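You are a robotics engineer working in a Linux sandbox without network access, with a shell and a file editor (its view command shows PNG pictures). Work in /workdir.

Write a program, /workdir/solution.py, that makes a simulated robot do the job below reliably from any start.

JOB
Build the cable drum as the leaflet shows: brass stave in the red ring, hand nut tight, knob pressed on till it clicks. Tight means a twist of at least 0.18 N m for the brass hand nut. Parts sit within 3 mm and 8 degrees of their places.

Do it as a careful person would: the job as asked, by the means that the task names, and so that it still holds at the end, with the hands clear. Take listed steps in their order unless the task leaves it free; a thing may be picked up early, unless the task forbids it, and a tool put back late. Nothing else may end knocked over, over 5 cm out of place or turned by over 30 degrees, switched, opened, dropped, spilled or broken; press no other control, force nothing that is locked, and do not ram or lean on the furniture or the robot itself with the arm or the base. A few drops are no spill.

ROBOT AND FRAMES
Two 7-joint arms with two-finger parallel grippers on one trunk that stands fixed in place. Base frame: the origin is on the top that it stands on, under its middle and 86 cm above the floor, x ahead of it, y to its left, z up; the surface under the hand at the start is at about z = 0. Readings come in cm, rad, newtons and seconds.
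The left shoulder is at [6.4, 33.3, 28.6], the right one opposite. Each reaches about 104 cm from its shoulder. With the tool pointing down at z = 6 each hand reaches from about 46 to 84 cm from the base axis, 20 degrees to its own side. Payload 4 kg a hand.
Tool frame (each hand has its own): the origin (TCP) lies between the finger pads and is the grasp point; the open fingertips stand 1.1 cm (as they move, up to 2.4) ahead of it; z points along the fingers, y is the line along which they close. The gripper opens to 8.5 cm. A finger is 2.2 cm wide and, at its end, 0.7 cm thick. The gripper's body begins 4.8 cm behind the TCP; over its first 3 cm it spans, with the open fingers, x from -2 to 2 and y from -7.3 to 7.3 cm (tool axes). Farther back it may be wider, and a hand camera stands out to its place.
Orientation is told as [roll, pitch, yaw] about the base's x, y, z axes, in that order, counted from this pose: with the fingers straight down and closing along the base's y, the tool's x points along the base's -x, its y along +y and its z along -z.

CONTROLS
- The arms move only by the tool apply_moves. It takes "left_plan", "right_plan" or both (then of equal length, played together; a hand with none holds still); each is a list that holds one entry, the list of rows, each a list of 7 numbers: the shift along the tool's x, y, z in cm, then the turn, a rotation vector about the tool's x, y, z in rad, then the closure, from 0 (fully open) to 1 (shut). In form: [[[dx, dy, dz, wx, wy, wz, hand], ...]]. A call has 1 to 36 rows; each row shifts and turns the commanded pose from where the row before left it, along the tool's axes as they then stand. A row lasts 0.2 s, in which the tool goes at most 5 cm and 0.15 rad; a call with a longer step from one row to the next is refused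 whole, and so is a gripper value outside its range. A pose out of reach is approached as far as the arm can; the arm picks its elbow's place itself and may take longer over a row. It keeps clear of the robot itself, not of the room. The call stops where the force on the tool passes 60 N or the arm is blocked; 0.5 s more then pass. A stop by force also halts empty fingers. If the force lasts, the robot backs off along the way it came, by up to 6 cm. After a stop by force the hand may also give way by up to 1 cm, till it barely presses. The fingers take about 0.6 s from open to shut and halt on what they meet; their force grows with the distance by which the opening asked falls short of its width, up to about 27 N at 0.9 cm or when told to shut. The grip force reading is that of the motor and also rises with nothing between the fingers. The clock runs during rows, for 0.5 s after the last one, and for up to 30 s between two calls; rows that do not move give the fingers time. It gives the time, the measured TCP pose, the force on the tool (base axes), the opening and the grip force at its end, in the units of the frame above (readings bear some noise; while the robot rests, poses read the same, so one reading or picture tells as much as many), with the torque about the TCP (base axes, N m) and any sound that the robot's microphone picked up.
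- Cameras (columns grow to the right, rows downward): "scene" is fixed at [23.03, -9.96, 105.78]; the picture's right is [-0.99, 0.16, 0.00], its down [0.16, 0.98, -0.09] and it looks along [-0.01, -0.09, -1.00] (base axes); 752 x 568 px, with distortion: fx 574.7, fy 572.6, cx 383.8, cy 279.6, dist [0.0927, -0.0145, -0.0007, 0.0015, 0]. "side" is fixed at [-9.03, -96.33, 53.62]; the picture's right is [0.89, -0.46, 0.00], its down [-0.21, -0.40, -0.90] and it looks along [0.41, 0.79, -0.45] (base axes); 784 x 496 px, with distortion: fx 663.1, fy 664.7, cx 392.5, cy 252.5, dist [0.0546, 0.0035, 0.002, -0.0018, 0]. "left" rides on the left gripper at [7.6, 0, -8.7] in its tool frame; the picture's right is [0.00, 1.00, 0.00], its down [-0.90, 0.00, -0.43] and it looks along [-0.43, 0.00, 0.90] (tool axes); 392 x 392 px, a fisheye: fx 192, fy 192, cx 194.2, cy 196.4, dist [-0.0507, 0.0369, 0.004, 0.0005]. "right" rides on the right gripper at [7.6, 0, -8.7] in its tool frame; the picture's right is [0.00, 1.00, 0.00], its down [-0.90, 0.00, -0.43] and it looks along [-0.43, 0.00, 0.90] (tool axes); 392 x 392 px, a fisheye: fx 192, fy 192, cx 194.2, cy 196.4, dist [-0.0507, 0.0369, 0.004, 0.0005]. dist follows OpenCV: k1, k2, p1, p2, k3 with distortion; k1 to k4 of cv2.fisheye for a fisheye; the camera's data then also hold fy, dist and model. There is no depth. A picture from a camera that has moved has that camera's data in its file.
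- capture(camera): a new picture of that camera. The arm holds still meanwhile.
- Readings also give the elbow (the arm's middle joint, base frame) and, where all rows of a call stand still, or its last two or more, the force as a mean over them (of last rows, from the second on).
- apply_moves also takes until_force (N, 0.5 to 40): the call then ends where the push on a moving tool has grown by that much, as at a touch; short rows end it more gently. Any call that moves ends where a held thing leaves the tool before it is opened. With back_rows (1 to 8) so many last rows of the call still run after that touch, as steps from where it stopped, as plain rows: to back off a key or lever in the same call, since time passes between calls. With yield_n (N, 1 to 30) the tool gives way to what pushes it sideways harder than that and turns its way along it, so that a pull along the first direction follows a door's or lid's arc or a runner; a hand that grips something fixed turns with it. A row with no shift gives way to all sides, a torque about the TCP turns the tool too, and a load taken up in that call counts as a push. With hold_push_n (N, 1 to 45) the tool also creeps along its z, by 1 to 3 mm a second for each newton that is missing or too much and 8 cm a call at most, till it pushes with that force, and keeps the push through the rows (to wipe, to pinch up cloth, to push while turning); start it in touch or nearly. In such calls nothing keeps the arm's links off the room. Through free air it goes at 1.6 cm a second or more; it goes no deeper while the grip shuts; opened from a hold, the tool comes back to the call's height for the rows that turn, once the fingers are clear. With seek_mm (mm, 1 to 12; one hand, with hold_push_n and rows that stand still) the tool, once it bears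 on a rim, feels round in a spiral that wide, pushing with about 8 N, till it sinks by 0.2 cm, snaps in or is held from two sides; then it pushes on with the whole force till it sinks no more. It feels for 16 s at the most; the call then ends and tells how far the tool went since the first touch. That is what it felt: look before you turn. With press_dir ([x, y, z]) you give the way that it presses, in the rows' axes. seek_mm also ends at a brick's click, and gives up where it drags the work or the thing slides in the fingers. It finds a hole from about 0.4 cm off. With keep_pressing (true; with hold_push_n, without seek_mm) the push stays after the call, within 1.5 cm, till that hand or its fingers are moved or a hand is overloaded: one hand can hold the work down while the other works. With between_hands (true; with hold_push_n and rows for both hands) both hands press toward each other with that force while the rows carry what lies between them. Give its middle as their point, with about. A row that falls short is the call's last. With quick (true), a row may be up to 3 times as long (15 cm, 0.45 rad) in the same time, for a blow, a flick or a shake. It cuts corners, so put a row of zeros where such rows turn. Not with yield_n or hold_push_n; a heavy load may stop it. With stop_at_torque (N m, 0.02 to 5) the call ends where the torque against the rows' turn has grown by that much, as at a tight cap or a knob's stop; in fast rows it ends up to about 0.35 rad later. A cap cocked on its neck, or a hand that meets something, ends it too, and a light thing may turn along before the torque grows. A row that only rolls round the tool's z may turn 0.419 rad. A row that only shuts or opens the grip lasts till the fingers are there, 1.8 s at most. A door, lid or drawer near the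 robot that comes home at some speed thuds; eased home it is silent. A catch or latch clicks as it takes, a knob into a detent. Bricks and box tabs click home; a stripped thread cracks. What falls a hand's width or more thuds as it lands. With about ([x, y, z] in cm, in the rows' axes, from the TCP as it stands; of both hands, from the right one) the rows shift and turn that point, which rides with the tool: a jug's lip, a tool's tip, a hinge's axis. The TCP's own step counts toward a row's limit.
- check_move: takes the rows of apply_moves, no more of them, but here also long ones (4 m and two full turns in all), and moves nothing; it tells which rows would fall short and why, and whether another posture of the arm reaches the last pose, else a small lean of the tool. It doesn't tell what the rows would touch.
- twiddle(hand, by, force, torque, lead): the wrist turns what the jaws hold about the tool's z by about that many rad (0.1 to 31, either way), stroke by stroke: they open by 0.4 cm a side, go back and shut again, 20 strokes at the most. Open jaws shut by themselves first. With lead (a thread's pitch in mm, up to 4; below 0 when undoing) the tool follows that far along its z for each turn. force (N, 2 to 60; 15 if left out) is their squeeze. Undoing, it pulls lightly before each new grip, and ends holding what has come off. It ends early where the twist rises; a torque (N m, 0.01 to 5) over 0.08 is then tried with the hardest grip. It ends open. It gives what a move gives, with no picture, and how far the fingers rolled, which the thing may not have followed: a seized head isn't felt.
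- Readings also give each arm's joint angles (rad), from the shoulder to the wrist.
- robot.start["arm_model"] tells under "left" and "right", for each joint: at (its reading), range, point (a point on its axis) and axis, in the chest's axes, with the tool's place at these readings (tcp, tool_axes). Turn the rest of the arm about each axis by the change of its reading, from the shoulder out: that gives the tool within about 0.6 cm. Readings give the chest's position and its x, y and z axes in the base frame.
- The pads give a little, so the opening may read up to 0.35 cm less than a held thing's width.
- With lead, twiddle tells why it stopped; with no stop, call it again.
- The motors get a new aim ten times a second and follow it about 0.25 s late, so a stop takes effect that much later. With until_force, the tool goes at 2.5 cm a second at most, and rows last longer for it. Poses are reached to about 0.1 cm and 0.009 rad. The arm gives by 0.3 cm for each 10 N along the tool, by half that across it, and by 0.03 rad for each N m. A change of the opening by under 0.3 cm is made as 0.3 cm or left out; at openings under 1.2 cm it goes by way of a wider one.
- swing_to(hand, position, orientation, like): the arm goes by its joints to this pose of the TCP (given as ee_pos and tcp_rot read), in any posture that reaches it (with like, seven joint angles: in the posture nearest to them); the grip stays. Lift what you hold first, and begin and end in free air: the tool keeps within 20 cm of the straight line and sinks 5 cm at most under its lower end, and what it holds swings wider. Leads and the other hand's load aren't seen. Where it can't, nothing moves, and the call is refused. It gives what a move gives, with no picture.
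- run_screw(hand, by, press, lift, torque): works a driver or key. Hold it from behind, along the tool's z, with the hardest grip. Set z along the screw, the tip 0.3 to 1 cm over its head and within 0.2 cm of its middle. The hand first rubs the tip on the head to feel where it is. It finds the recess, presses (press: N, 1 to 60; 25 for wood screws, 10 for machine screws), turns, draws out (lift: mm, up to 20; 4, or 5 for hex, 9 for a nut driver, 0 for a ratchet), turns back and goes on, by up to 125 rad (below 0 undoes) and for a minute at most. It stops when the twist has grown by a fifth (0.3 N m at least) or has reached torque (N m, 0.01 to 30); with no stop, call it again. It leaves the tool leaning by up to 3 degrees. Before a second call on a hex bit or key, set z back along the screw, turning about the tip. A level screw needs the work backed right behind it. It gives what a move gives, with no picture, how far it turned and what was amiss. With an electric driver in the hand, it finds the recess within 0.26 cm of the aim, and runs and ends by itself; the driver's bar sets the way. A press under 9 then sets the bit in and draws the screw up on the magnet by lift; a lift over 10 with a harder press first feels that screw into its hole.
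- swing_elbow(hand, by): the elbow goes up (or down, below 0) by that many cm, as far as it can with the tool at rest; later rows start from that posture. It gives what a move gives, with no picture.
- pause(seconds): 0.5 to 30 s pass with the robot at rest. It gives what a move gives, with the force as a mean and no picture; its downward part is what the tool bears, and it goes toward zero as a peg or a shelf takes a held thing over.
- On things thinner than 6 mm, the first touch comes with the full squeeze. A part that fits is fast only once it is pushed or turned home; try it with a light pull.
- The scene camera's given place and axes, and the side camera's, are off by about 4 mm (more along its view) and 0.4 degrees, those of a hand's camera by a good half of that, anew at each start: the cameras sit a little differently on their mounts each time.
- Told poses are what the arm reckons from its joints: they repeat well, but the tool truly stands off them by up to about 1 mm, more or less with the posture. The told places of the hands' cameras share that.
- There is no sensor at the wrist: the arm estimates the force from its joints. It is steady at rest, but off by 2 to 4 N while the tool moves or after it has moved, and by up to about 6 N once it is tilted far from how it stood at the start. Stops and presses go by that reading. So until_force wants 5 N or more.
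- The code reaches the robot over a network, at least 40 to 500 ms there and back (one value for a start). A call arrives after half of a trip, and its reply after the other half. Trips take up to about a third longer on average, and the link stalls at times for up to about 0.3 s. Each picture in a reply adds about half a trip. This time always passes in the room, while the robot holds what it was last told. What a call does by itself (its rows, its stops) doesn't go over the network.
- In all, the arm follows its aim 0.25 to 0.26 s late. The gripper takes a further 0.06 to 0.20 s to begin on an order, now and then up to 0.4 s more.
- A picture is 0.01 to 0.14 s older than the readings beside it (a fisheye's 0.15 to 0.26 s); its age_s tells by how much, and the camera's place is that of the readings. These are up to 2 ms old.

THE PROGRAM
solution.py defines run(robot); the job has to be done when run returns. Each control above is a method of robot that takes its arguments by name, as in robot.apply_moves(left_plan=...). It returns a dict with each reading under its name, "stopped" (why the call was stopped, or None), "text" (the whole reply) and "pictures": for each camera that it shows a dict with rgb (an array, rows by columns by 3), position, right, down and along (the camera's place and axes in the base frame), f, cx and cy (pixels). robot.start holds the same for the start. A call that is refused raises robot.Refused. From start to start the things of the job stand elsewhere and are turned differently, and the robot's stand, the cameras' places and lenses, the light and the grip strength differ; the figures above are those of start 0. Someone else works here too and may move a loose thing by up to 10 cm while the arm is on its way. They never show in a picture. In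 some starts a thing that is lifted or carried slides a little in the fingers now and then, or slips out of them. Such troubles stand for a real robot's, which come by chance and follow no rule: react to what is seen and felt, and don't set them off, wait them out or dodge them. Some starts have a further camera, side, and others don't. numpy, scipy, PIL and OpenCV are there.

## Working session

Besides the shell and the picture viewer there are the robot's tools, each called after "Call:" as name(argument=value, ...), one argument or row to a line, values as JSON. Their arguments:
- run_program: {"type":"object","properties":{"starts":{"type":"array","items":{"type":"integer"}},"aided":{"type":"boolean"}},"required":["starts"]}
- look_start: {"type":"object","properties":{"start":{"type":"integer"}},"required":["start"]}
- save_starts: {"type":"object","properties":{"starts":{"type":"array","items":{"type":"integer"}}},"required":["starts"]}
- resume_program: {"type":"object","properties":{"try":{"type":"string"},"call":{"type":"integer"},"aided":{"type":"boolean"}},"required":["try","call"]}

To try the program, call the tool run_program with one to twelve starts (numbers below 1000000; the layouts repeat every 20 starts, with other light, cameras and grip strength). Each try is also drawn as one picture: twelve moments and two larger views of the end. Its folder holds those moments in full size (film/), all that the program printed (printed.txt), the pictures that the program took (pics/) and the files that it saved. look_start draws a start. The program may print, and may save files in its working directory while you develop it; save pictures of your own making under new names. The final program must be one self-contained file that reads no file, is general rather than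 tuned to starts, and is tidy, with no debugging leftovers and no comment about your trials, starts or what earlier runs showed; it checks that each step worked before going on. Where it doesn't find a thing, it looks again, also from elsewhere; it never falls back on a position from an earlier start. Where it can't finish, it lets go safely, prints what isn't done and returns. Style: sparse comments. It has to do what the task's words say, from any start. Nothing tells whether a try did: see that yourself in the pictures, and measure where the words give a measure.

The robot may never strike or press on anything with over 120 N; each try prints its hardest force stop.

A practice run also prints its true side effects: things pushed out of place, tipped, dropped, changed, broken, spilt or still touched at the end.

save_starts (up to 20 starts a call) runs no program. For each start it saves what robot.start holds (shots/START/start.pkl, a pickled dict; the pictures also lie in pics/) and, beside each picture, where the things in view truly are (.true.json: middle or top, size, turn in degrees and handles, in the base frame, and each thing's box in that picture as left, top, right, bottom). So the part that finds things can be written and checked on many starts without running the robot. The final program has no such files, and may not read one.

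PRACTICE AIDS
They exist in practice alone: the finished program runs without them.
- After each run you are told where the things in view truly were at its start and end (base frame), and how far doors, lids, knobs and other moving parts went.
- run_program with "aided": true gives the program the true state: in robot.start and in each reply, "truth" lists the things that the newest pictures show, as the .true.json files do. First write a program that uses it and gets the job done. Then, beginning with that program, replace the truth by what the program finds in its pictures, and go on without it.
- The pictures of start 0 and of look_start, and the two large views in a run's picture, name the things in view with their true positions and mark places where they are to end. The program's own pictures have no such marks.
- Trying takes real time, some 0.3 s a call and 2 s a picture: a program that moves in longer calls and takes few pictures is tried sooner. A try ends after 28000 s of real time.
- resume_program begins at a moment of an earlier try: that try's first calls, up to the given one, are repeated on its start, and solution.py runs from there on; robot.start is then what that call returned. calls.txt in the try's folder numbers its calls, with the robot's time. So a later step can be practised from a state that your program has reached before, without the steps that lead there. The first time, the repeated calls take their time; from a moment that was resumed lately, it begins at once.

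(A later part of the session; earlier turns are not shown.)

Call:
run_program(
  starts=[80,85,87,91,92,93,94,95,96,97,98,99],
  aided=true,
)

```text
start 80: the program ran to its end; ended at 2988 s after 1320 calls; force stops 0; side effects: none; picture: runs/016_start80/film.png
truly, at the start (base frame, cm): flanged drum shaft middle [32.2, -15.1, 7.4], turned 31.0 degrees; brass stave middle [28.6, 4.5, 4.5], turned -90.0 degrees; silver stave middle [28.6, -1.3, 4.5], turned -90.0 degrees; silver stave middle [22.6, 10.3, 4.5], turned -90.0 degrees; silver stave middle [22.6, 4.5, 4.5], turned -90.0 degrees; silver stave middle [22.6, -1.3, 4.5], turned -90.0 degrees; silver stave middle [28.6, 10.3, 4.5], turned -90.0 degrees; long sleeve middle [22.6, -30.7, 3.5], turned -90.0 degrees; top flange middle [38.1, 4.5, 2.1], turned -90.0 degrees; red ball bearing middle [26.1, -47.4, 0.5], turned 111.0 degrees; blue collar middle [22.5, -36.1, 1.7], turned 70.0 degrees; drum sprocket middle [29.1, -33.5, 1.7], turned -90.0 degrees; orange crank arm middle [37.1, -49.9, 1.5], turned 47.0 degrees; thick washer middle [29.1, -42.0, 2.0], turned -90.0 degrees; brass hand nut middle [35.6, -40.5, 1.8], turned 90.0 degrees; black crank knob middle [40.2, -29.1, 2.8], turned 59.0 degrees
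truly, at the end (base frame, cm): flanged drum shaft middle [32.3, -15.2, 7.4], turned 30.0 degrees; brass stave middle [34.4, -18.8, 3.7], turned -89.0 degrees; silver stave middle [36.6, -6.0, 0.7], turned 110.0 degrees; silver stave middle [30.2, -11.5, 3.7], turned -156.0 degrees; silver stave middle [34.3, -11.5, 3.7], turned -150.0 degrees; silver stave middle [28.0, -15.2, 3.7], turned -105.0 degrees; silver stave middle [36.5, -15.2, 3.7], turned -18.0 degrees; long sleeve middle [32.3, -15.1, 3.7], turned -15.0 degrees; top flange middle [32.2, -15.2, 7.3], turned 30.0 degrees; red ball bearing middle [32.3, -15.2, 8.9], turned 134.0 degrees; blue collar middle [32.3, -15.1, 10.1], turned 44.0 degrees; drum sprocket middle [32.3, -15.1, 11.5], turned -30.0 degrees; orange crank arm middle [34.8, -13.7, 13.5], turned 29.0 degrees; thick washer middle [32.2, -15.2, 13.2], turned -30.0 degrees; brass hand nut middle [32.3, -15.2, 14.2], turned 128.0 degrees; black crank knob middle [37.5, -12.2, 14.8], turned -173.0 degrees
[294] IMPASSE neither hand can take the silver stave
56 notes; NIP 0.33 q7 0.80 TOP hand nut -0.02 TOP knob 0.09
calls 1320 sim 2988.0 real 15348 robot 13545

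start 85: the program ran to its end; ended at 1493 s after 689 calls; force stops 1, the hardest at 62 N; side effects: none; picture: runs/016_start85/film.png
truly, at the start (base frame, cm): flanged drum shaft middle [41.2, 22.4, 7.4], turned 33.0 degrees; brass stave middle [49.0, 41.5, 4.5], turned -130.0 degrees; silver stave middle [45.3, 37.1, 4.5], turned -130.0 degrees; silver stave middle [48.2, 49.8, 4.5], turned -130.0 degrees; silver stave middle [44.5, 45.4, 4.5], turned -130.0 degrees; silver stave middle [40.7, 41.0, 4.5], turned -130.0 degrees; silver stave middle [52.8, 45.9, 4.5], turned -130.0 degrees; long sleeve middle [22.2, 23.1, 3.5], turned -96.0 degrees; top flange middle [56.3, 35.3, 2.1], turned -130.0 degrees; red ball bearing middle [18.1, -7.9, 0.5], turned 166.0 degrees; blue collar middle [10.7, 4.0, 0.7], turned -73.0 degrees; drum sprocket middle [26.7, 19.7, 1.7], turned 137.0 degrees; orange crank arm middle [27.9, -1.9, 2.8], turned -156.0 degrees; thick washer middle [18.2, 8.3, 2.0], turned -132.0 degrees; brass hand nut middle [26.8, 9.0, 1.8], turned 35.0 degrees; black crank knob middle [35.9, -1.2, 1.5], turned -162.0 degrees
truly, at the end (base frame, cm): flanged drum shaft middle [41.3, 22.5, 7.4], turned 30.0 degrees; brass stave middle [43.3, 18.8, 3.7], turned -149.0 degrees; silver stave middle [43.3, 26.1, 3.7], turned -135.0 degrees; silver stave middle [37.1, 22.4, 3.7], turned -159.0 degrees; silver stave middle [39.1, 26.0, 3.7], turned -171.0 degrees; silver stave middle [39.2, 18.8, 3.7], turned -149.0 degrees; silver stave middle [45.5, 22.5, 3.7], turned -171.0 degrees; long sleeve middle [41.3, 22.4, 3.7], turned -22.0 degrees; top flange middle [41.3, 22.4, 7.3], turned -90.0 degrees; red ball bearing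 middle [41.3, 22.5, 8.9], turned -128.0 degrees; blue collar middle [41.3, 22.5, 10.1], turned -28.0 degrees; drum sprocket middle [41.3, 22.5, 11.5], turned -151.0 degrees; orange crank arm middle [43.8, 23.9, 13.5], turned 29.0 degrees; thick washer middle [45.3, 23.9, 13.1], turned 7.0 degrees; brass hand nut middle [41.3, 22.5, 13.8], turned 98.0 degrees; black crank knob middle [46.6, 25.5, 15.0], turned -2.0 degrees
Stopped: the knob does not click. Not done: knob.
[510] IMPASSE neither hand can take the washer
33 notes; NIP 0.27 q7 -1.16 TOP hand nut -0.34 TOP knob 0.20
calls 689 sim 1492.7 real 7266 robot 6410

start 87: the program ran to its end; ended at 2156 s after 890 calls; force stops 1, the hardest at 62 N; side effects: none; picture: runs/016_start87/film.png
truly, at the start (base frame, cm): flanged drum shaft middle [30.5, -15.9, 7.4], turned -178.0 degrees; brass stave middle [30.7, 3.7, 4.5], turned -92.0 degrees; silver stave middle [30.5, -2.1, 4.5], turned -92.0 degrees; silver stave middle [24.9, 9.7, 4.5], turned -92.0 degrees; silver stave middle [24.7, 3.9, 4.5], turned -92.0 degrees; silver stave middle [24.5, -1.9, 4.5], turned -92.0 degrees; silver stave middle [30.9, 9.5, 4.5], turned -92.0 degrees; long sleeve middle [23.4, -26.5, 1.3], turned -170.0 degrees; top flange middle [40.2, 3.4, 2.1], turned -92.0 degrees; red ball bearing middle [19.5, -46.4, 1.5], turned -53.0 degrees; blue collar middle [34.7, -48.1, 1.2], turned -119.0 degrees; drum sprocket middle [22.7, -37.9, 1.7], turned 170.0 degrees; orange crank arm middle [40.5, -42.5, 2.9], turned -48.0 degrees; thick washer middle [27.8, -44.5, 2.0], turned -79.0 degrees; brass hand nut middle [26.4, -50.3, 0.8], turned -137.0 degrees; black crank knob middle [26.5, -25.6, 1.5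], turned 10.0 degrees
truly, at the end (base frame, cm): flanged drum shaft middle [30.4, -15.9, 7.4], turned -176.0 degrees; brass stave middle [30.1, -11.6, 3.7], turned -157.0 degrees; silver stave middle [27.0, -18.2, 3.7], turned -55.0 degrees; silver stave middle [34.2, -17.7, 3.7], turned -39.0 degrees; silver stave middle [30.8, -20.0, 3.7], turned -144.0 degrees; silver stave middle [33.9, -13.4, 3.7], turned 4.0 degrees; silver stave middle [26.7, -14.0, 3.7], turned -90.0 degrees; long sleeve middle [30.4, -15.8, 3.7], turned 52.0 degrees; top flange middle [30.4, -15.8, 7.3], turned -55.0 degrees; red ball bearing middle [30.4, -15.9, 8.9], turned -63.0 degrees; blue collar middle [30.4, -15.9, 10.1], turned -112.0 degrees; drum sprocket middle [30.5, -15.8, 11.5], turned -116.0 degrees; orange crank arm middle [27.6, -16.1, 11.5], turned -176.0 degrees; thick washer middle [30.5, -15.9, 13.2], turned -57.0 degrees; brass hand nut middle [30.4, -15.9, 14.2], turned -159.0 degrees; black crank knob middle [24.5, -16.2, 14.8], turned 29.0 degrees
Stopped: the knob does not click. Not done: knob.
55 notes; NIP 0.24 q7 0.06 NIP 0.38 q7 1.00 TOP hand nut -0.01 TOP knob -0.02
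calls 890 sim 2155.7 real 10110 robot 8950

start 91: the program ran to its end; ended at 1363 s after 652 calls; force stops 0; side effects: none; picture: runs/016_start91/film.png
truly, at the start (base frame, cm): flanged drum shaft middle [31.9, -16.4, 7.4], turned -19.0 degrees; brass stave middle [28.6, 4.5, 4.5], turned -90.0 degrees; silver stave middle [28.6, -1.3, 4.5], turned -90.0 degrees; silver stave middle [22.7, 10.3, 4.5], turned -90.0 degrees; silver stave middle [22.6, 4.5, 4.5], turned -90.0 degrees; silver stave middle [22.6, -1.3, 4.5], turned -90.0 degrees; silver stave middle [28.7, 10.3, 4.5], turned -90.0 degrees; long sleeve middle [15.3, -25.6, 1.3], turned -114.0 degrees; top flange middle [38.1, 4.4, 2.1], turned -90.0 degrees; red ball bearing middle [38.0, -43.6, 1.5], turned -39.0 degrees; blue collar middle [29.9, -49.8, 0.7], turned 50.0 degrees; drum sprocket middle [29.1, -33.5, 1.7], turned -90.0 degrees; orange crank arm middle [42.9, -39.0, 3.3], turned -171.0 degrees; thick washer middle [29.1, -42.0, 2.0], turned -90.0 degrees; brass hand nut middle [19.0, -46.7, 1.0], turned -57.0 degrees; black crank knob middle [37.5, -28.0, 2.8], turned -79.0 degrees
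truly, at the end (base frame, cm): flanged drum shaft middle [31.9, -16.4, 7.4], turned -19.0 degrees; brass stave middle [30.5, -20.3, 3.7], turned -68.0 degrees; silver stave middle [36.0, -15.6, 3.7], turned -100.0 degrees; silver stave middle [29.2, -13.2, 3.7], turned -73.0 degrees; silver stave middle [33.3, -12.5, 3.7], turned 108.0 degrees; silver stave middle [27.7, -17.2, 3.7], turned -81.0 degrees; silver stave middle [34.6, -19.6, 3.7], turned -5.0 degrees; long sleeve middle [31.9, -16.4, 3.7], turned -162.0 degrees; top flange middle [31.9, -16.4, 7.3], turned -139.0 degrees; red ball bearing middle [31.9, -16.4, 8.9], turned -5.0 degrees; blue collar middle [31.9, -16.4, 10.1], turned 119.0 degrees; drum sprocket middle [31.9, -16.4, 11.5], turned -77.0 degrees; orange crank arm middle [34.6, -17.4, 13.5], turned -20.0 degrees; thick washer middle [31.8, -16.4, 13.2], turned 11.0 degrees; brass hand nut middle [31.9, -16.4, 14.2], turned -46.0 degrees; black crank knob middle [37.5, -18.4, 14.8], turned -67.0 degrees
31 notes; NIP 0.52 q7 0.95 TOP hand nut -0.02 TOP knob 0.13
calls 652 sim 1363.2 real 5705 robot 5091

start 92: the program ran to its end; ended at 1485 s after 648 calls; force stops 0; side effects: none; picture: runs/016_start92/film.png
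truly, at the start (base frame, cm): flanged drum shaft middle [38.5, 24.7, 7.4], turned -24.0 degrees; brass stave middle [51.5, 39.6, 4.5], turned -137.0 degrees; silver stave middle [47.3, 35.7, 4.5], turned -137.0 degrees; silver stave middle [51.7, 48.0, 4.5], turned -137.0 degrees; silver stave middle [47.4, 44.0, 4.5], turned -137.0 degrees; silver stave middle [43.2, 40.0, 4.5], turned -137.0 degrees; silver stave middle [55.8, 43.6, 4.5], turned -137.0 degrees; long sleeve middle [44.5, 7.3, 1.3], turned -62.0 degrees; top flange middle [58.0, 32.7, 2.1], turned -137.0 degrees; red ball bearing middle [10.3, 9.7, 1.4], turned 0.0 degrees; blue collar middle [21.8, -2.6, 1.3], turned 0.0 degrees; drum sprocket middle [25.2, 12.3, 1.7], turned -135.0 degrees; orange crank arm middle [16.0, 2.7, 1.9], turned 136.0 degrees; thick washer middle [19.2, 6.3, 2.0], turned -135.0 degrees; brass hand nut middle [28.7, 4.7, 1.8], turned 18.0 degrees; black crank knob middle [27.9, 17.9, 2.8], turned -10.0 degrees
truly, at the end (base frame, cm): flanged drum shaft middle [38.5, 24.7, 7.4], turned -24.0 degrees; brass stave middle [36.8, 20.8, 3.7], turned -145.0 degrees; silver stave middle [42.7, 25.1, 3.7], turned -99.0 degrees; silver stave middle [36.1, 28.1, 3.7], turned 117.0 degrees; silver stave middle [40.2, 28.6, 3.7], turned 112.0 degrees; silver stave middle [34.3, 24.2, 3.7], turned -125.0 degrees; silver stave middle [40.9, 21.3, 3.7], turned -104.0 degrees; long sleeve middle [38.5, 24.7, 3.7], turned -3.0 degrees; top flange middle [38.5, 24.7, 7.3], turned -85.0 degrees; red ball bearing middle [38.5, 24.7, 8.9], turned 87.0 degrees; blue collar middle [38.5, 24.7, 10.1], turned 149.0 degrees; drum sprocket middle [38.5, 24.7, 11.5], turned -85.0 degrees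; orange crank arm middle [41.1, 23.5, 13.5], turned -25.0 degrees; thick washer middle [38.5, 24.7, 13.2], turned -25.0 degrees; brass hand nut middle [38.5, 24.7, 14.2], turned 44.0 degrees; black crank knob middle [28.6, 19.2, 1.7], turned -131.0 degrees
Stopped: neither hand can take the knob. Not done: knob.
[647] IMPASSE neither hand can take the knob
29 notes; NIP 0.37 q7 -0.76 TOP hand nut -0.05
calls 648 sim 1484.4 real 6797 robot 5910

start 93: the program ran to its end; ended at 1244 s after 626 calls; force stops 0; side effects: none; picture: runs/016_start93/film.png
truly, at the start (base frame, cm): flanged drum shaft middle [36.1, 26.7, 7.4], turned 146.0 degrees; brass stave middle [50.2, 39.6, 4.5], turned -135.0 degrees; silver stave middle [46.0, 35.5, 4.5], turned -135.0 degrees; silver stave middle [50.1, 47.9, 4.5], turned -135.0 degrees; silver stave middle [45.9, 43.9, 4.5], turned -135.0 degrees; silver stave middle [41.8, 39.8, 4.5], turned -135.0 degrees; silver stave middle [54.3, 43.7, 4.5], turned -135.0 degrees; long sleeve middle [27.0, 23.9, 1.3], turned 136.0 degrees; top flange middle [58.9, 24.8, 2.1], turned -54.0 degrees; red ball bearing middle [12.7, 11.8, 1.5], turned -49.0 degrees; blue collar middle [12.3, 3.1, 0.7], turned -43.0 degrees; drum sprocket middle [25.2, 12.3, 1.7], turned -135.0 degrees; orange crank arm middle [33.0, 1.8, 3.3], turned -135.0 degrees; thick washer middle [19.2, 6.3, 2.0], turned -135.0 degrees; brass hand nut middle [28.3, -4.5, 1.8], turned -163.0 degrees; black crank knob middle [33.2, 19.5, 1.8], turned 134.0 degrees
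truly, at the end (base frame, cm): flanged drum shaft middle [36.1, 26.8, 7.4], turned 145.0 degrees; brass stave middle [38.5, 30.2, 3.7], turned 93.0 degrees; silver stave middle [31.9, 27.1, 3.7], turned -109.0 degrees; silver stave middle [37.9, 22.9, 3.7], turned -41.0 degrees; silver stave middle [33.7, 23.3, 3.7], turned -123.0 degrees; silver stave middle [37.7, 24.4, 1.9], turned 116.0 degrees; silver stave middle [34.3, 30.6, 3.7], turned -124.0 degrees; long sleeve middle [36.1, 26.8, 3.7], turned -158.0 degrees; top flange middle [36.1, 26.8, 7.3], turned 86.0 degrees; red ball bearing middle [36.1, 26.8, 8.9], turned -40.0 degrees; blue collar middle [36.1, 26.8, 10.1], turned -33.0 degrees; drum sprocket middle [36.1, 26.7, 11.5], turned -95.0 degrees; orange crank arm middle [33.7, 28.4, 13.5], turned 145.0 degrees; thick washer middle [36.1, 26.7, 13.2], turned -110.0 degrees; brass hand nut middle [36.1, 26.8, 14.2], turned -123.0 degrees; black crank knob middle [31.2, 30.2, 14.8], turned 174.0 degrees
23 notes; NIP 0.38 q7 -0.93 TOP hand nut -0.03 TOP knob 0.07
calls 626 sim 1243.7 real 5702 robot 4986

start 94: the program ran to its end; ended at 1504 s after 801 calls; force stops 0; side effects: none; picture: runs/016_start94/film.png
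truly, at the start (base frame, cm): flanged drum shaft middle [36.7, 25.0, 7.4], turned -55.0 degrees; brass stave middle [51.0, 42.0, 4.5], turned -132.0 degrees; silver stave middle [47.1, 37.6, 4.5], turned -132.0 degrees; silver stave middle [50.4, 50.3, 4.5], turned -132.0 degrees; silver stave middle [46.5, 46.0, 4.5], turned -132.0 degrees; silver stave middle [42.6, 41.6, 4.5], turned -132.0 degrees; silver stave middle [54.8, 46.3, 4.5], turned -132.0 degrees; long sleeve middle [21.8, 21.0, 3.5], turned 40.0 degrees; top flange middle [60.9, 28.9, 2.1], turned 132.0 degrees; red ball bearing middle [9.1, 2.4, 0.5], turned 13.0 degrees; blue collar middle [29.1, 5.4, 1.7], turned 138.0 degrees; drum sprocket middle [26.3, 11.5, 1.7], turned -133.0 degrees; orange crank arm middle [34.5, 1.3, 3.3], turned -133.0 degrees; thick washer middle [20.5, 5.3, 2.0], turned -133.0 degrees; brass hand nut middle [25.4, -5.3, 1.2], turned -176.0 degrees; black crank knob middle [26.6, 18.7, 2.8], turned -121.0 degrees
truly, at the end (base frame, cm): flanged drum shaft middle [36.8, 24.9, 7.4], turned -55.0 degrees; brass stave middle [33.4, 22.5, 3.7], turned -149.0 degrees; silver stave middle [40.6, 23.2, 3.7], turned -126.0 degrees; silver stave middle [36.4, 29.1, 3.7], turned -149.0 degrees; silver stave middle [40.2, 27.3, 3.7], turned 127.0 degrees; silver stave middle [33.0, 26.7, 3.7], turned -130.0 degrees; silver stave middle [37.2, 20.8, 3.7], turned -88.0 degrees; long sleeve middle [36.9, 24.9, 3.7], turned 66.0 degrees; top flange middle [36.8, 25.0, 7.3], turned -175.0 degrees; red ball bearing middle [36.8, 24.9, 8.9], turned 25.0 degrees; blue collar middle [36.8, 24.9, 10.1], turned 174.0 degrees; drum sprocket middle [36.8, 25.0, 11.5], turned -115.0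 degrees; orange crank arm middle [38.4, 22.6, 13.5], turned -56.0 degrees; thick washer middle [36.8, 25.0, 13.2], turned -85.0 degrees; brass hand nut middle [36.8, 24.9, 14.2], turned -179.0 degrees; black crank knob middle [40.2, 20.0, 14.8], turned -130.0 degrees
38 notes; NIP 0.43 q7 -0.98 TOP hand nut -0.03 TOP knob 0.09
calls 801 sim 1503.6 real 6776 robot 6111

start 95: the program ran to its end; ended at 1231 s after 577 calls; force stops 0; side effects: none; picture: runs/016_start95/film.png
truly, at the start (base frame, cm): flanged drum shaft middle [33.1, 28.8, 7.4], turned -40.0 degrees; brass stave middle [52.5, 40.2, 4.5], turned -132.0 degrees; silver stave middle [48.6, 35.9, 4.5], turned -132.0 degrees; silver stave middle [51.9, 48.6, 4.5], turned -132.0 degrees; silver stave middle [48.1, 44.3, 4.5], turned -132.0 degrees; silver stave middle [44.2, 40.0, 4.5], turned -132.0 degrees; silver stave middle [56.4, 44.5, 4.5], turned -132.0 degrees; long sleeve middle [24.1, 21.5, 3.5], turned 94.0 degrees; top flange middle [53.9, 27.0, 2.1], turned -130.0 degrees; red ball bearing middle [21.7, -1.3, 1.3], turned 30.0 degrees; blue collar middle [9.8, 10.2, 1.3], turned -43.0 degrees; drum sprocket middle [25.3, 13.3, 1.7], turned -137.0 degrees; orange crank arm middle [32.8, 2.5, 3.3], turned -137.0 degrees; thick washer middle [19.1, 7.5, 2.0], turned -137.0 degrees; brass hand nut middle [13.5, 3.0, 0.8], turned 156.0 degrees; black crank knob middle [31.2, 10.6, 2.8], turned 43.0 degrees
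truly, at the end (base frame, cm): flanged drum shaft middle [33.0, 28.8, 7.4], turned -40.0 degrees; brass stave middle [30.3, 25.6, 3.7], turned -129.0 degrees; silver stave middle [37.1, 28.0, 3.7], turned -172.0 degrees; silver stave middle [31.5, 32.7, 3.7], turned 168.0 degrees; silver stave middle [35.6, 32.0, 3.7], turned 110.0 degrees; silver stave middle [28.8, 29.5, 3.7], turned -130.0 degrees; silver stave middle [34.4, 24.8, 3.7], turned -107.0 degrees; long sleeve middle [32.9, 28.8, 3.7], turned 88.0 degrees; top flange middle [32.9, 28.8, 7.3], turned -100.0 degrees; red ball bearing middle [33.0, 28.8, 8.9], turned 127.0 degrees; blue collar middle [32.9, 28.8, 10.1], turned -100.0 degrees; drum sprocket middle [32.9, 28.8, 11.5], turned -100.0 degrees; orange crank arm middle [35.2, 27.0, 13.5], turned -40.0 degrees; thick washer middle [32.9, 28.9, 13.2], turned -101.0 degrees; brass hand nut middle [33.0, 28.8, 14.2], turned -151.0 degrees; black crank knob middle [37.5, 25.0, 14.8], turned 82.0 degrees
20 notes; NIP 0.32 q7 -0.87 TOP hand nut -0.05 TOP knob 0.09
calls 577 sim 1230.9 real 5836 robot 5001

start 96: the simulator could not run this start; take another

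start 97: the program ran to its end; ended at 1611 s after 670 calls; force stops 0; side effects: none; picture: runs/016_start97/film.png
truly, at the start (base frame, cm): flanged drum shaft middle [32.2, 22.9, 7.4], turned -23.0 degrees; brass stave middle [48.7, 36.2, 4.5], turned -133.0 degrees; silver stave middle [44.8, 32.0, 4.5], turned -133.0 degrees; silver stave middle [48.3, 44.5, 4.5], turned -133.0 degrees; silver stave middle [44.3, 40.3, 4.5], turned -133.0 degrees; silver stave middle [40.4, 36.1, 4.5], turned -133.0 degrees; silver stave middle [52.7, 40.4, 4.5], turned -133.0 degrees; long sleeve middle [35.7, 9.4, 1.3], turned 135.0 degrees; top flange middle [60.0, 23.3, 2.0], turned -129.0 degrees; red ball bearing middle [10.1, -2.1, 0.5], turned 21.0 degrees; blue collar middle [14.9, 13.9, 1.7], turned 54.0 degrees; drum sprocket middle [21.6, 8.8, 1.7], turned -135.0 degrees; orange crank arm middle [29.5, -1.8, 3.3], turned -135.0 degrees; thick washer middle [15.6, 2.8, 2.0], turned -135.0 degrees; brass hand nut middle [18.0, -4.3, 1.8], turned -8.0 degrees; black crank knob middle [27.6, 6.3, 2.8], turned 45.0 degrees
truly, at the end (base frame, cm): flanged drum shaft middle [32.2, 23.0, 7.4], turned -23.0 degrees; brass stave middle [30.5, 19.1, 3.7], turned -83.0 degrees; silver stave middle [36.3, 23.5, 3.7], turned 143.0 degrees; silver stave middle [33.8, 26.9, 3.7], turned -157.0 degrees; silver stave middle [51.3, 6.6, 0.7], turned 115.0 degrees; silver stave middle [29.7, 26.4, 3.7], turned 175.0 degrees; silver stave middle [34.7, 19.6, 3.7], turned -166.0 degrees; long sleeve middle [32.2, 23.0, 3.7], turned 144.0 degrees; top flange middle [32.2, 23.0, 7.3], turned 156.0 degrees; red ball bearing middle [32.1, 23.0, 8.9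], turned 3.0 degrees; blue collar middle [32.2, 23.0, 10.1], turned 80.0 degrees; drum sprocket middle [32.2, 23.0, 11.5], turned -83.0 degrees; orange crank arm middle [34.8, 21.9, 13.5], turned -23.0 degrees; thick washer middle [32.1, 23.0, 13.2], turned -71.0 degrees; brass hand nut middle [32.2, 23.0, 14.2], turned 24.0 degrees; black crank knob middle [37.7, 20.6, 14.8], turned 80.0 degrees
[267] IMPASSE neither hand can take the silver stave
37 notes; NIP 0.30 q7 -0.93 TOP hand nut -0.03 TOP knob 0.09
calls 670 sim 1610.6 real 7951 robot 6427

start 98: the program ran to its end; ended at 1877 s after 779 calls; force stops 0; side effects: none; picture: runs/016_start98/film.png
truly, at the start (base frame, cm): flanged drum shaft middle [34.9, 28.5, 7.4], turned 2.0 degrees; brass stave middle [53.4, 39.3, 4.5], turned -135.0 degrees; silver stave middle [49.3, 35.2, 4.5], turned -135.0 degrees; silver stave middle [53.2, 47.7, 4.5], turned -135.0 degrees; silver stave middle [49.1, 43.5, 4.5], turned -135.0 degrees; silver stave middle [45.0, 39.4, 4.5], turned -135.0 degrees; silver stave middle [57.5, 43.4, 4.5], turned -135.0 degrees; long sleeve middle [26.1, 23.7, 1.3], turned 141.0 degrees; top flange middle [60.1, 32.6, 2.1], turned -135.0 degrees; red ball bearing middle [18.5, 14.8, 1.5], turned -135.0 degrees; blue collar middle [12.3, 8.8, 1.7], turned -180.0 degrees; drum sprocket middle [25.2, 12.3, 1.7], turned -135.0 degrees; orange crank arm middle [27.4, 3.2, 2.5], turned 178.0 degrees; thick washer middle [19.2, 6.3, 2.0], turned -135.0 degrees; brass hand nut middle [15.7, -0.6, 0.8], turned -63.0 degrees; black crank knob middle [22.5, 22.3, 2.8], turned -61.0 degrees
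truly, at the end (base frame, cm): flanged drum shaft middle [35.0, 28.4, 7.4], turned 2.0 degrees; brass stave middle [35.1, 24.2, 3.7], turned -172.0 degrees; silver stave middle [38.6, 30.6, 3.7], turned 67.0 degrees; silver stave middle [31.3, 30.4, 3.7], turned -156.0 degrees; silver stave middle [34.8, 32.6, 3.7], turned 156.0 degrees; silver stave middle [31.4, 26.2, 3.7], turned 150.0 degrees; silver stave middle [38.7, 26.5, 3.7], turned -118.0 degrees; long sleeve middle [34.9, 28.5, 3.7], turned 165.0 degrees; top flange middle [35.0, 28.5, 7.3], turned -59.0 degrees; red ball bearing middle [35.0, 28.4, 8.9], turned -114.0 degrees; blue collar middle [35.0, 28.4, 10.1], turned -176.0 degrees; drum sprocket middle [34.9, 28.4, 11.5], turned -118.0 degrees; orange crank arm middle [37.8, 28.5, 13.5], turned 2.0 degrees; thick washer middle [34.9, 28.5, 13.2], turned -119.0 degrees; brass hand nut middle [35.0, 28.4, 14.2], turned -12.0 degrees; black crank knob middle [40.9, 28.6, 14.8], turned -32.0 degrees
30 notes; NIP 0.32 q7 -0.71 TOP hand nut 0.01 TOP knob 0.14
calls 779 sim 1876.3 real 9414 robot 8171

start 99: the program ran to its end; ended at 1802 s after 933 calls; force stops 0; side effects: none; picture: runs/016_start99/film.png
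truly, at the start (base frame, cm): flanged drum shaft middle [37.6, 25.3, 7.4], turned 23.0 degrees; brass stave middle [49.0, 42.4, 4.5], turned -138.0 degrees; silver stave middle [44.7, 38.5, 4.5], turned -138.0 degrees; silver stave middle [49.3, 50.7, 4.5], turned -138.0 degrees; silver stave middle [45.0, 46.9, 4.5], turned -138.0 degrees; silver stave middle [40.7, 43.0, 4.5], turned -138.0 degrees; silver stave middle [53.3, 46.3, 4.5], turned -138.0 degrees; long sleeve middle [27.6, 23.7, 1.3], turned 135.0 degrees; top flange middle [55.3, 35.3, 2.1], turned -138.0 degrees; red ball bearing middle [12.3, 1.5, 0.5], turned -52.0 degrees; blue collar middle [9.2, 11.2, 1.3], turned -170.0 degrees; drum sprocket middle [30.3, 14.3, 1.7], turned -139.0 degrees; orange crank arm middle [22.1, 9.2, 2.5], turned -169.0 degrees; thick washer middle [19.2, 6.3, 2.0], turned -135.0 degrees; brass hand nut middle [18.4, -2.1, 0.8], turned 23.0 degrees; black crank knob middle [40.0, 16.4, 1.5], turned 5.0 degrees
truly, at the end (base frame, cm): flanged drum shaft middle [37.6, 25.3, 7.4], turned 23.0 degrees; brass stave middle [39.2, 21.4, 3.7], turned -134.0 degrees; silver stave middle [40.2, 28.7, 3.7], turned -124.0 degrees; silver stave middle [33.4, 25.8, 3.7], turned -143.0 degrees; silver stave middle [36.0, 29.3, 3.7], turned -142.0 degrees; silver stave middle [35.1, 22.0, 3.7], turned -127.0 degrees; silver stave middle [41.8, 24.8, 3.7], turned -58.0 degrees; long sleeve middle [37.6, 25.3, 3.7], turned 81.0 degrees; top flange middle [37.6, 25.3, 7.3], turned -98.0 degrees; red ball bearing middle [37.7, 25.3, 8.9], turned -154.0 degrees; blue collar middle [37.6, 25.3, 10.1], turned -91.0 degrees; drum sprocket middle [37.6, 25.3, 11.5], turned -98.0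 degrees; orange crank arm middle [40.3, 26.5, 13.5], turned 22.0 degrees; thick washer middle [37.6, 25.3, 13.2], turned -83.0 degrees; brass hand nut middle [37.6, 25.3, 14.2], turned 66.0 degrees; black crank knob middle [43.2, 27.6, 14.8], turned 37.0 degrees
32 notes; NIP 0.41 q7 -1.05 TOP hand nut -0.03 TOP knob 0.13
calls 933 sim 1801.6 real 8908 robot 7904
```

```bash
cd /workdir; cat /tmp/t9.txt | awk '{print $1, $(NF-2), $NF}' | tr '\n' ';'; grep -c FAIL /tmp/t9.txt; grep -c '!' /tmp/t9.txt; cat /tmp/t9.time; for s in 80 85 87 91 92 93 94 95 97 98 99; do echo "== $s drops $(grep -c DROP runs/016_start$s/dev.txt)"; done; cat w/show.sh; grep -E "DROP|FOUND|TROUBLE|MAKE|GONE|NOT SEEN|False|heard|MOVED" runs/016_start80/dev.txt | cut -c1-170 | head -90
```

```text
0 60s 388;2 360s 399;3 102s 488;1 534s 396;5 46s 392;4 156s 391;7 90s 421;6 359s 399;9 988s 390;8 1219s 400;11 68s 418;12 153s 431;13 239s 409;14 67s 372;10 1027s 420;16 81s 388;15 706s 394;17 700s 396;18 671s 390;19 261s 397;0
0

real	66m38.562s
user	68m30.895s
sys	0m2.333s
== 80 drops 11
== 85 drops 7
== 87 drops 10
== 91 drops 9
== 92 drops 6
== 93 drops 6
== 94 drops 10
== 95 drops 6
== 97 drops 9
== 98 drops 8
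== 99 drops 8
#!/bin/bash
# show.sh run start from to
grep -v "as much as was asked" /workdir/runs/$1_start$2/dev.txt | awk -F'[][]' -v a=$3 -v b=$4 '$2>=a && $2<=b' | sed -E 's/  +/ /g; s/\[ /[/g; s/ \]/]/g; s/(^|[^0-9])0\./\1./g' | cut -c1-${5:-150}
[42] DROP sleeve [ 22.53 -30.65  11.56]
[45] TROUBLE the hand was stopped on its way up: injected slip (merit 0.59 gap 0.0)
[52] FOUND sleeve [ 22.51 -30.69   3.5 ] from [ 22.52 -30.66  11.52] | err [ 0.01 -0.09  0.  ] tilt 0.0/0
[89] DROP silver stave [29.48  8.79 14.14]
[91] heard thud
[92] TROUBLE the arm was stopped on its way: injected slip (merit 0.19 gap 0.0)
[99] FOUND silver stave [29.44  8.73  5.37] from [29.45  8.79 14.09] | err [-0.06 -0.07 -0.03] tilt 0.0/0
[135] DROP silver stave [31.14 -6.72 14.53]
[137] heard thud
[138] TROUBLE the arm was stopped on its way: injected slip (merit 0.28 gap 0.0)
[151] FOUND silver stave [37.68 -7.42  0.69] from [31.12 -6.7  14.48] | err [-0.02 -0.12 -0.01] tilt 90.0/90
[185] DROP silver stave [22.59 10.25  8.42]
[188] TROUBLE the hand was stopped on its way up: injected slip (merit 0.33 gap 0.0)
[195] FOUND silver stave [22.58 10.22  4.5 ] from [22.59 10.24  8.37] | err [-0.02 -0.08  0.  ] tilt 0.0/0
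[230] DROP silver stave [37.61 -7.46  3.3 ]
[233] TROUBLE the hand was stopped on its way up: injected slip (merit 0.36 gap 0.0)
[247] FOUND silver stave [36.59 -6.06  0.69] from [37.62 -7.41  3.34] | err [-0.01 -0.06 -0.01] tilt 90.0/90
[270] MAKE ROOM silver stave
[294] FOUND top flange [ 14.23 -15.02   1.07] from [ 14.2  -15.07   1.1 ] | err [ 0.03 -0.02 -0.03] tilt 0.0/0 dyaw 0.0
[294] MAKE ROOM silver stave
[294] TROUBLE neither hand can take the silver stave (merit 0.03 gap 4.15)
[305] DROP brass stave [28.56  4.29  8.48]
[308] TROUBLE the hand was stopped on its way up: injected slip (merit 0.35 gap 0.0)
[321] FOUND brass stave [28.49  4.42  4.5 ] from [28.55  4.3   8.45] | err [-0.01 -0.08  0.  ] tilt 0.0/0
[382]  drum d [0. 0.] 0.0 sup 0.42 NOT SEEN | err [ 0.24 -0.01 -0.05] tilt 0.0/0 dyaw -0.7
[392]  drum d [0. 0.] 0.0 sup 0.34 NOT SEEN | err [ 0.11 -0.11 -0.05] tilt 0.0/0 dyaw -0.7
[402]  drum d [0. 0.] 0.0 sup 0.40 NOT SEEN | err [-0.11 -0.11 -0.05] tilt 0.0/0 dyaw -0.7
[424] DROP bearing [ 26.07 -47.42   5.68]
[427] TROUBLE the hand was stopped on its way up: injected slip (merit 0.49 gap 0.0)
[434] FOUND bearing [ 25.61 -47.73   0.5 ] from [ 26.06 -47.42   5.63] | err [-0.09 -0.03  0.  ] tilt 0.0/0
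[469] DROP collar [ 22.46 -36.06   8.5 ]
[472] TROUBLE the hand was stopped on its way up: injected slip (merit 0.68 gap 0.0)
[480] FOUND collar [ 22.32 -35.93   1.68] from [ 22.44 -36.06   8.45] | err [-0.08 -0.03 -0.02] tilt 0.0/0
[562] DROP washer [ 29.02 -42.12   7.82]
[565] TROUBLE the hand was stopped on its way up: injected slip (merit 0.49 gap 0.0)
[572] FOUND washer [ 29.01 -42.11   1.99] from [ 29.02 -42.07   7.74] | err [-0.09 -0.01 -0.01] tilt 0.0/0
[607] DROP hand nut [ 35.56 -40.62   5.89]
[610] TROUBLE the hand was stopped on its way up: injected slip (merit 0.25 gap 0.0)
[617] FOUND hand nut [ 35.58 -40.68   1.8 ] from [ 35.58 -40.62   5.85] | err [-0.12 -0.08 -0.  ] tilt 0.0/0
[708] DROP knob [ 39.12 -22.34  15.27]
[710] heard thud
[711] TROUBLE the arm was stopped on its way: injected slip (merit 0.35 gap 0.0)
[726] FOUND knob [ 22.74 -18.07   1.54] from [ 39.14 -22.35  15.25] | err [-0.06 -0.07  0.04] tilt 104.0/104
[737] TROUBLE the right arm finds no way to where it should be (merit 0.26 gap 2.92)
[755] FOUND knob [14.58 -2.56  1.57] from [14.5  -2.46  1.53] | err [-0.02 -0.06  0.07] tilt 104.0/104
[768] TROUBLE swing_to was refused: it found no way there; nothing moved (merit 0.38 gap 2.96)
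[768] TROUBLE the right arm finds no way to where it should be (merit 0.38 gap 2.96)
[785] FOUND knob [14.72 -2.16  1.44] from [14.61 -2.26  1.58] | err [ 0.02  0.04 -0.06] tilt 92.8/104
[914] DRUM FOUND moved 0.05 | err [-0.04 -0.13 -0.05] tilt 0.0/0 dyaw -0.0
[1023] TROUBLE the knob does not go on (merit 0.29 gap 2.96)
[1042] FOUND knob [13.83 -2.06  1.4 ] from [14.47 -2.36  1.6 ] | err [-0.07 -0.06  0.  ] tilt 92.4/88
[1173] DRUM FOUND moved 0.07 | err [-0.02 -0.03 -0.05] tilt 0.0/0 dyaw -0.0
[1209]  drum d [0. 0.] 0.0 sup 0.33 NOT SEEN | err [ 0.07 -0.02 -0.05] tilt 0.0/0 dyaw -0.0
[1267] TROUBLE the hand was stopped: stopped in row 1 (right hand): the force on the tool changed by as much as was asked; the commanded pose now lies on the row's line, 
[1287] FOUND knob [ 17.49 -12.14   1.79] from [ 17.87 -12.11   1.81] | err [ 0.09 -0.04 -0.01] tilt 0.0/0
[1318] heard snap
```

```bash
cd /workdir; grep -E "DROP|FOUND|TROUBLE|MAKE|GONE|NOT SEEN|False|heard|MOVED|staves" runs/016_start93/dev.txt | cut -c1-170 | head -40; echo; grep -n -E "DROP crank" runs/016_start87/dev.txt
```

```text
[140] DROP silver stave [50.06 48.03 12.54]
[143] TROUBLE the hand was stopped on its way up: injected slip (merit 0.36 gap 0.0)
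[150] FOUND silver stave [50.01 47.95  4.5 ] from [50.04 48.03 12.46] | err [-0.09  0.05 -0.  ] tilt 0.0/0
[186] DROP silver stave [41.79 39.83  9.9 ]
[189] TROUBLE the hand was stopped on its way up: injected slip (merit 0.35 gap 0.0)
[203] FOUND silver stave [41.79 39.84  4.5 ] from [41.77 39.83  9.86] | err [-0.01  0.04 -0.  ] tilt 0.0/0
[239] DROP brass stave [38.48 30.2  13.9 ]
[242] TROUBLE the arm was stopped on its way: injected slip (merit 0.35 gap 0.0)
[253]  staves [0.54, 0.61, 0.5, 0.57, 0.51, 0.4]
[266] DROP top flange [38.   26.96 20.63]
[268] MOVED brass stave [38.5, 30.2, 3.7] -> [38.2, 29.8, 3.8] 9 tcp [37.91 26.03 22.74]
[269] TROUBLE the arm was stopped on its way: injected slip (merit 0.63 gap 0.0)
[284] FOUND top flange [41.93 28.51  4.82] from [38.01 26.96 20.6 ] | err [ 0.03  0.01 -0.08] tilt 42.1/43 dyaw -0.2
[284]  staves [0.54, 0.61, 0.5, 0.57, 0.51, 0.4]
[295] MOVED brass stave [38.2, 29.8, 3.8] -> [38.4, 30.2, 3.7] 0 tcp [43.03 28.42  6.99]
[342] MOVED top flange [36.1, 26.7, 7.8] -> [36.1, 26.8, 7.3] 0 tcp [36.07 26.57 17.64]
[376] TROUBLE the sprocket is not where it was (merit 0.00 gap 4.44)
[384] FOUND sprocket [15.46 12.06  1.65] from [25.17 12.32  1.65] | err [-0.04  0.06 -0.05] tilt 0.0/0 dyaw -0.9
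[447] DROP washer [19.27  6.37  9.31]
[450] TROUBLE the hand was stopped on its way up: injected slip (merit 0.36 gap 0.0)
[458] FOUND washer [19.29  6.34  2.  ] from [19.25  6.38  9.27] | err [ 0.09 -0.06  0.  ] tilt 0.0/0
[492] DROP hand nut [28.35 -4.44  7.28]
[495] TROUBLE the hand was stopped on its way up: injected slip (merit 0.38 gap 0.0)
[502] FOUND hand nut [28.31 -4.47  1.8 ] from [28.34 -4.44  7.24] | err [ 0.01 -0.07 -0.  ] tilt 0.0/0
[586] TROUBLE the knob does not lie as was thought (merit 0.22 gap 4.84)
[624] heard snap

219:[577] DROP crank arm [ 39.99 -42.92   8.29]
```

```bash
cd /workdir; w/show.sh 016 87 570 700 190 | head -70
```

```text
[570] part d [-.02 .03 -.01] merit .47 sup .58 | err [-. -.05 -.07] tilt 9.5/7 dyaw -.3
[573] part d [.01 -.01 -.02] merit .50 sup .57 | err [.01 -.05 -.09] tilt 9.9/7 dyaw -.5
[577] DROP crank arm [39.99 -42.92 8.29]
[580] TROUBLE the hand was stopped on its way up: injected slip (merit .50 gap .0)
[588] find crank arm .42 [37.07 -44.06 3.06] | err [-.33 .14 2.06] tilt 10.9/172 dyaw .4 2
[588] FOUND crank arm [37.07 -44.06 3.06] from [39.98 -42.92 8.27] | err [-.33 .14 2.06] tilt 10.9/172 dyaw .4
[588] TAKE crank arm [37.07 -44.06 3.06] tilt 11 cost 5.1 lean 0 w 2.4/4.2 right t 1310.1
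[592] part d [.04 .01 -.] merit .20 sup .43 | err [-.29 .16 2.06] tilt 10.9/172 dyaw 1.2
[595] part d [.02 -.03 -.02] merit .20 sup .39 | err [-.27 .12 2.04] tilt 9.7/172 dyaw .2
[599] held gap 2.36
[602] load d [. . .] [. . .] sup .32 | err [.12 -.11 2.06] tilt .2/174 dyaw .6
[602] drum d [.05 .01] -.0 sup .51 | err [. .02 -.05] tilt .0/0 dyaw .3
[605] load d [.01 -.01 .] [. .1 1.6] sup .36 | err [.08 -.07 2.07] tilt .1/175 dyaw -1.4
[605] drum d [-.01 .] -.0 sup .51 | err [-. .03 -.05] tilt .0/0 dyaw .3
[607] down to [.01 .07 .04] F [1.1 -1.1 -2.5] 
[611] drum d [.05 .03] -.0 sup .50 | err [.05 .06 -.05] tilt .0/0 dyaw .3
[611] seated crank arm True dz -.57 merit .55; higher dz .08 merit .44 | err [.02 .04 1.58] tilt .1/174 dyaw .4
[611] TAKE washer [27.81 -44.51 2.] tilt 0 cost 3.7 lean -15 w 2.6/4.4 right t 1367.0
[615] part d [.04 -.02 -.] merit .58 sup .68 | err [.05 -.03 .] tilt .0/0
[618] part d [-.01 -.02 -.] merit .46 sup .67 | err [.04 -.05 .] tilt .0/0
[622] held gap 2.6
[623] DROP washer [29.17 -29.12 14.57]
[625] heard thud
[626] TROUBLE the arm was stopped on its way: injected slip (merit .46 gap .0)
[633] find washer .52 [29.04 -28.88 .82] | err [-.06 -.08 .02] tilt 32.3/32 2
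[633] FOUND washer [29.04 -28.88 .82] from [29.19 -29.15 14.55] | err [-.06 -.08 .02] tilt 32.3/32
[633] TAKE washer [29.04 -28.88 .82] tilt 32 cost 6.2 lean 30 w 2.6/4.4 right t 1414.6
[637] part d [. . -.] merit .62 sup .80 | err [-.06 -.08 .02] tilt 32.3/32
[640] part d [.03 -.05 -.] merit .64 sup .78 | err [-.03 -.13 .02] tilt 32.4/32
[648] find washer .63 [29.07 -28.85 .82] | err [-.03 -.05 .02] tilt 32.4/32 2
[648] FOUND washer [29.07 -28.85 .82] from [29.04 -28.88 .82] | err [-.03 -.05 .02] tilt 32.4/32
[648] TAKE washer [29.07 -28.85 .82] tilt 32 cost 6.1 lean -30 w 2.6/4.4 right t 1446.7
[652] part d [-.02 -.01 -.] merit .51 sup .69 | err [-.05 -.07 .01] tilt 32.5/32
[655] part d [-.01 -. .] merit .48 sup .70 | err [-.07 -.07 .02] tilt 32.5/32
[663] find washer .45 [29.08 -28.87 .82] | err [-.02 -.07 .02] tilt 32.5/32 2
[663] FOUND washer [29.08 -28.87 .82] from [29.07 -28.85 .82] | err [-.02 -.07 .02] tilt 32.5/32
[663] TAKE washer [29.08 -28.87 .82] tilt 32 cost 8.9 lean -30 w 2.6/4.4 right t 1479.3
[667] part d [-.03 .03 -.] merit .52 sup .74 | err [-.06 -.04 .02] tilt 32.3/32
[670] part d [-.01 -.01 -.] merit .49 sup .70 | err [-.06 -.05 .01] tilt 32.2/32
[678] find washer .46 [29.04 -28.86 .81] | err [-.06 -.06 .01] tilt 32.2/32 2
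[678] FOUND washer [29.04 -28.86 .81] from [29.08 -28.87 .82] | err [-.06 -.06 .01] tilt 32.2/32
[678] TAKE washer [29.04 -28.86 .81] tilt 32 cost 10.4 lean 30 w 2.6/4.4 right t 1517.9
[682] part d [-.01 -.03 -.] merit .62 sup .83 | err [-.08 -.1 .01] tilt 32.2/32
[685] part d [.02 -.02 -.] merit .61 sup .84 | err [-.05 -.11 .01] tilt 32.3/32
[693] find washer .61 [29.02 -28.88 .81] | err [-.08 -.08 .01] tilt 32.3/32 2
[693] FOUND washer [29.02 -28.88 .81] from [29.04 -28.86 .81] | err [-.08 -.08 .01] tilt 32.3/32
[693] TAKE washer [29.02 -28.88 .81] tilt 32 cost 12.2 lean -30 w 2.6/4.4 right t 1567.8
[697] part d [.01 .02 .] merit .52 sup .69 | err [-.06 -.06 .01] tilt 32.1/32
[700] part d [. -. -.] merit .49 sup .68 | err [-.06 -.06 .01] tilt 32.1/32
```

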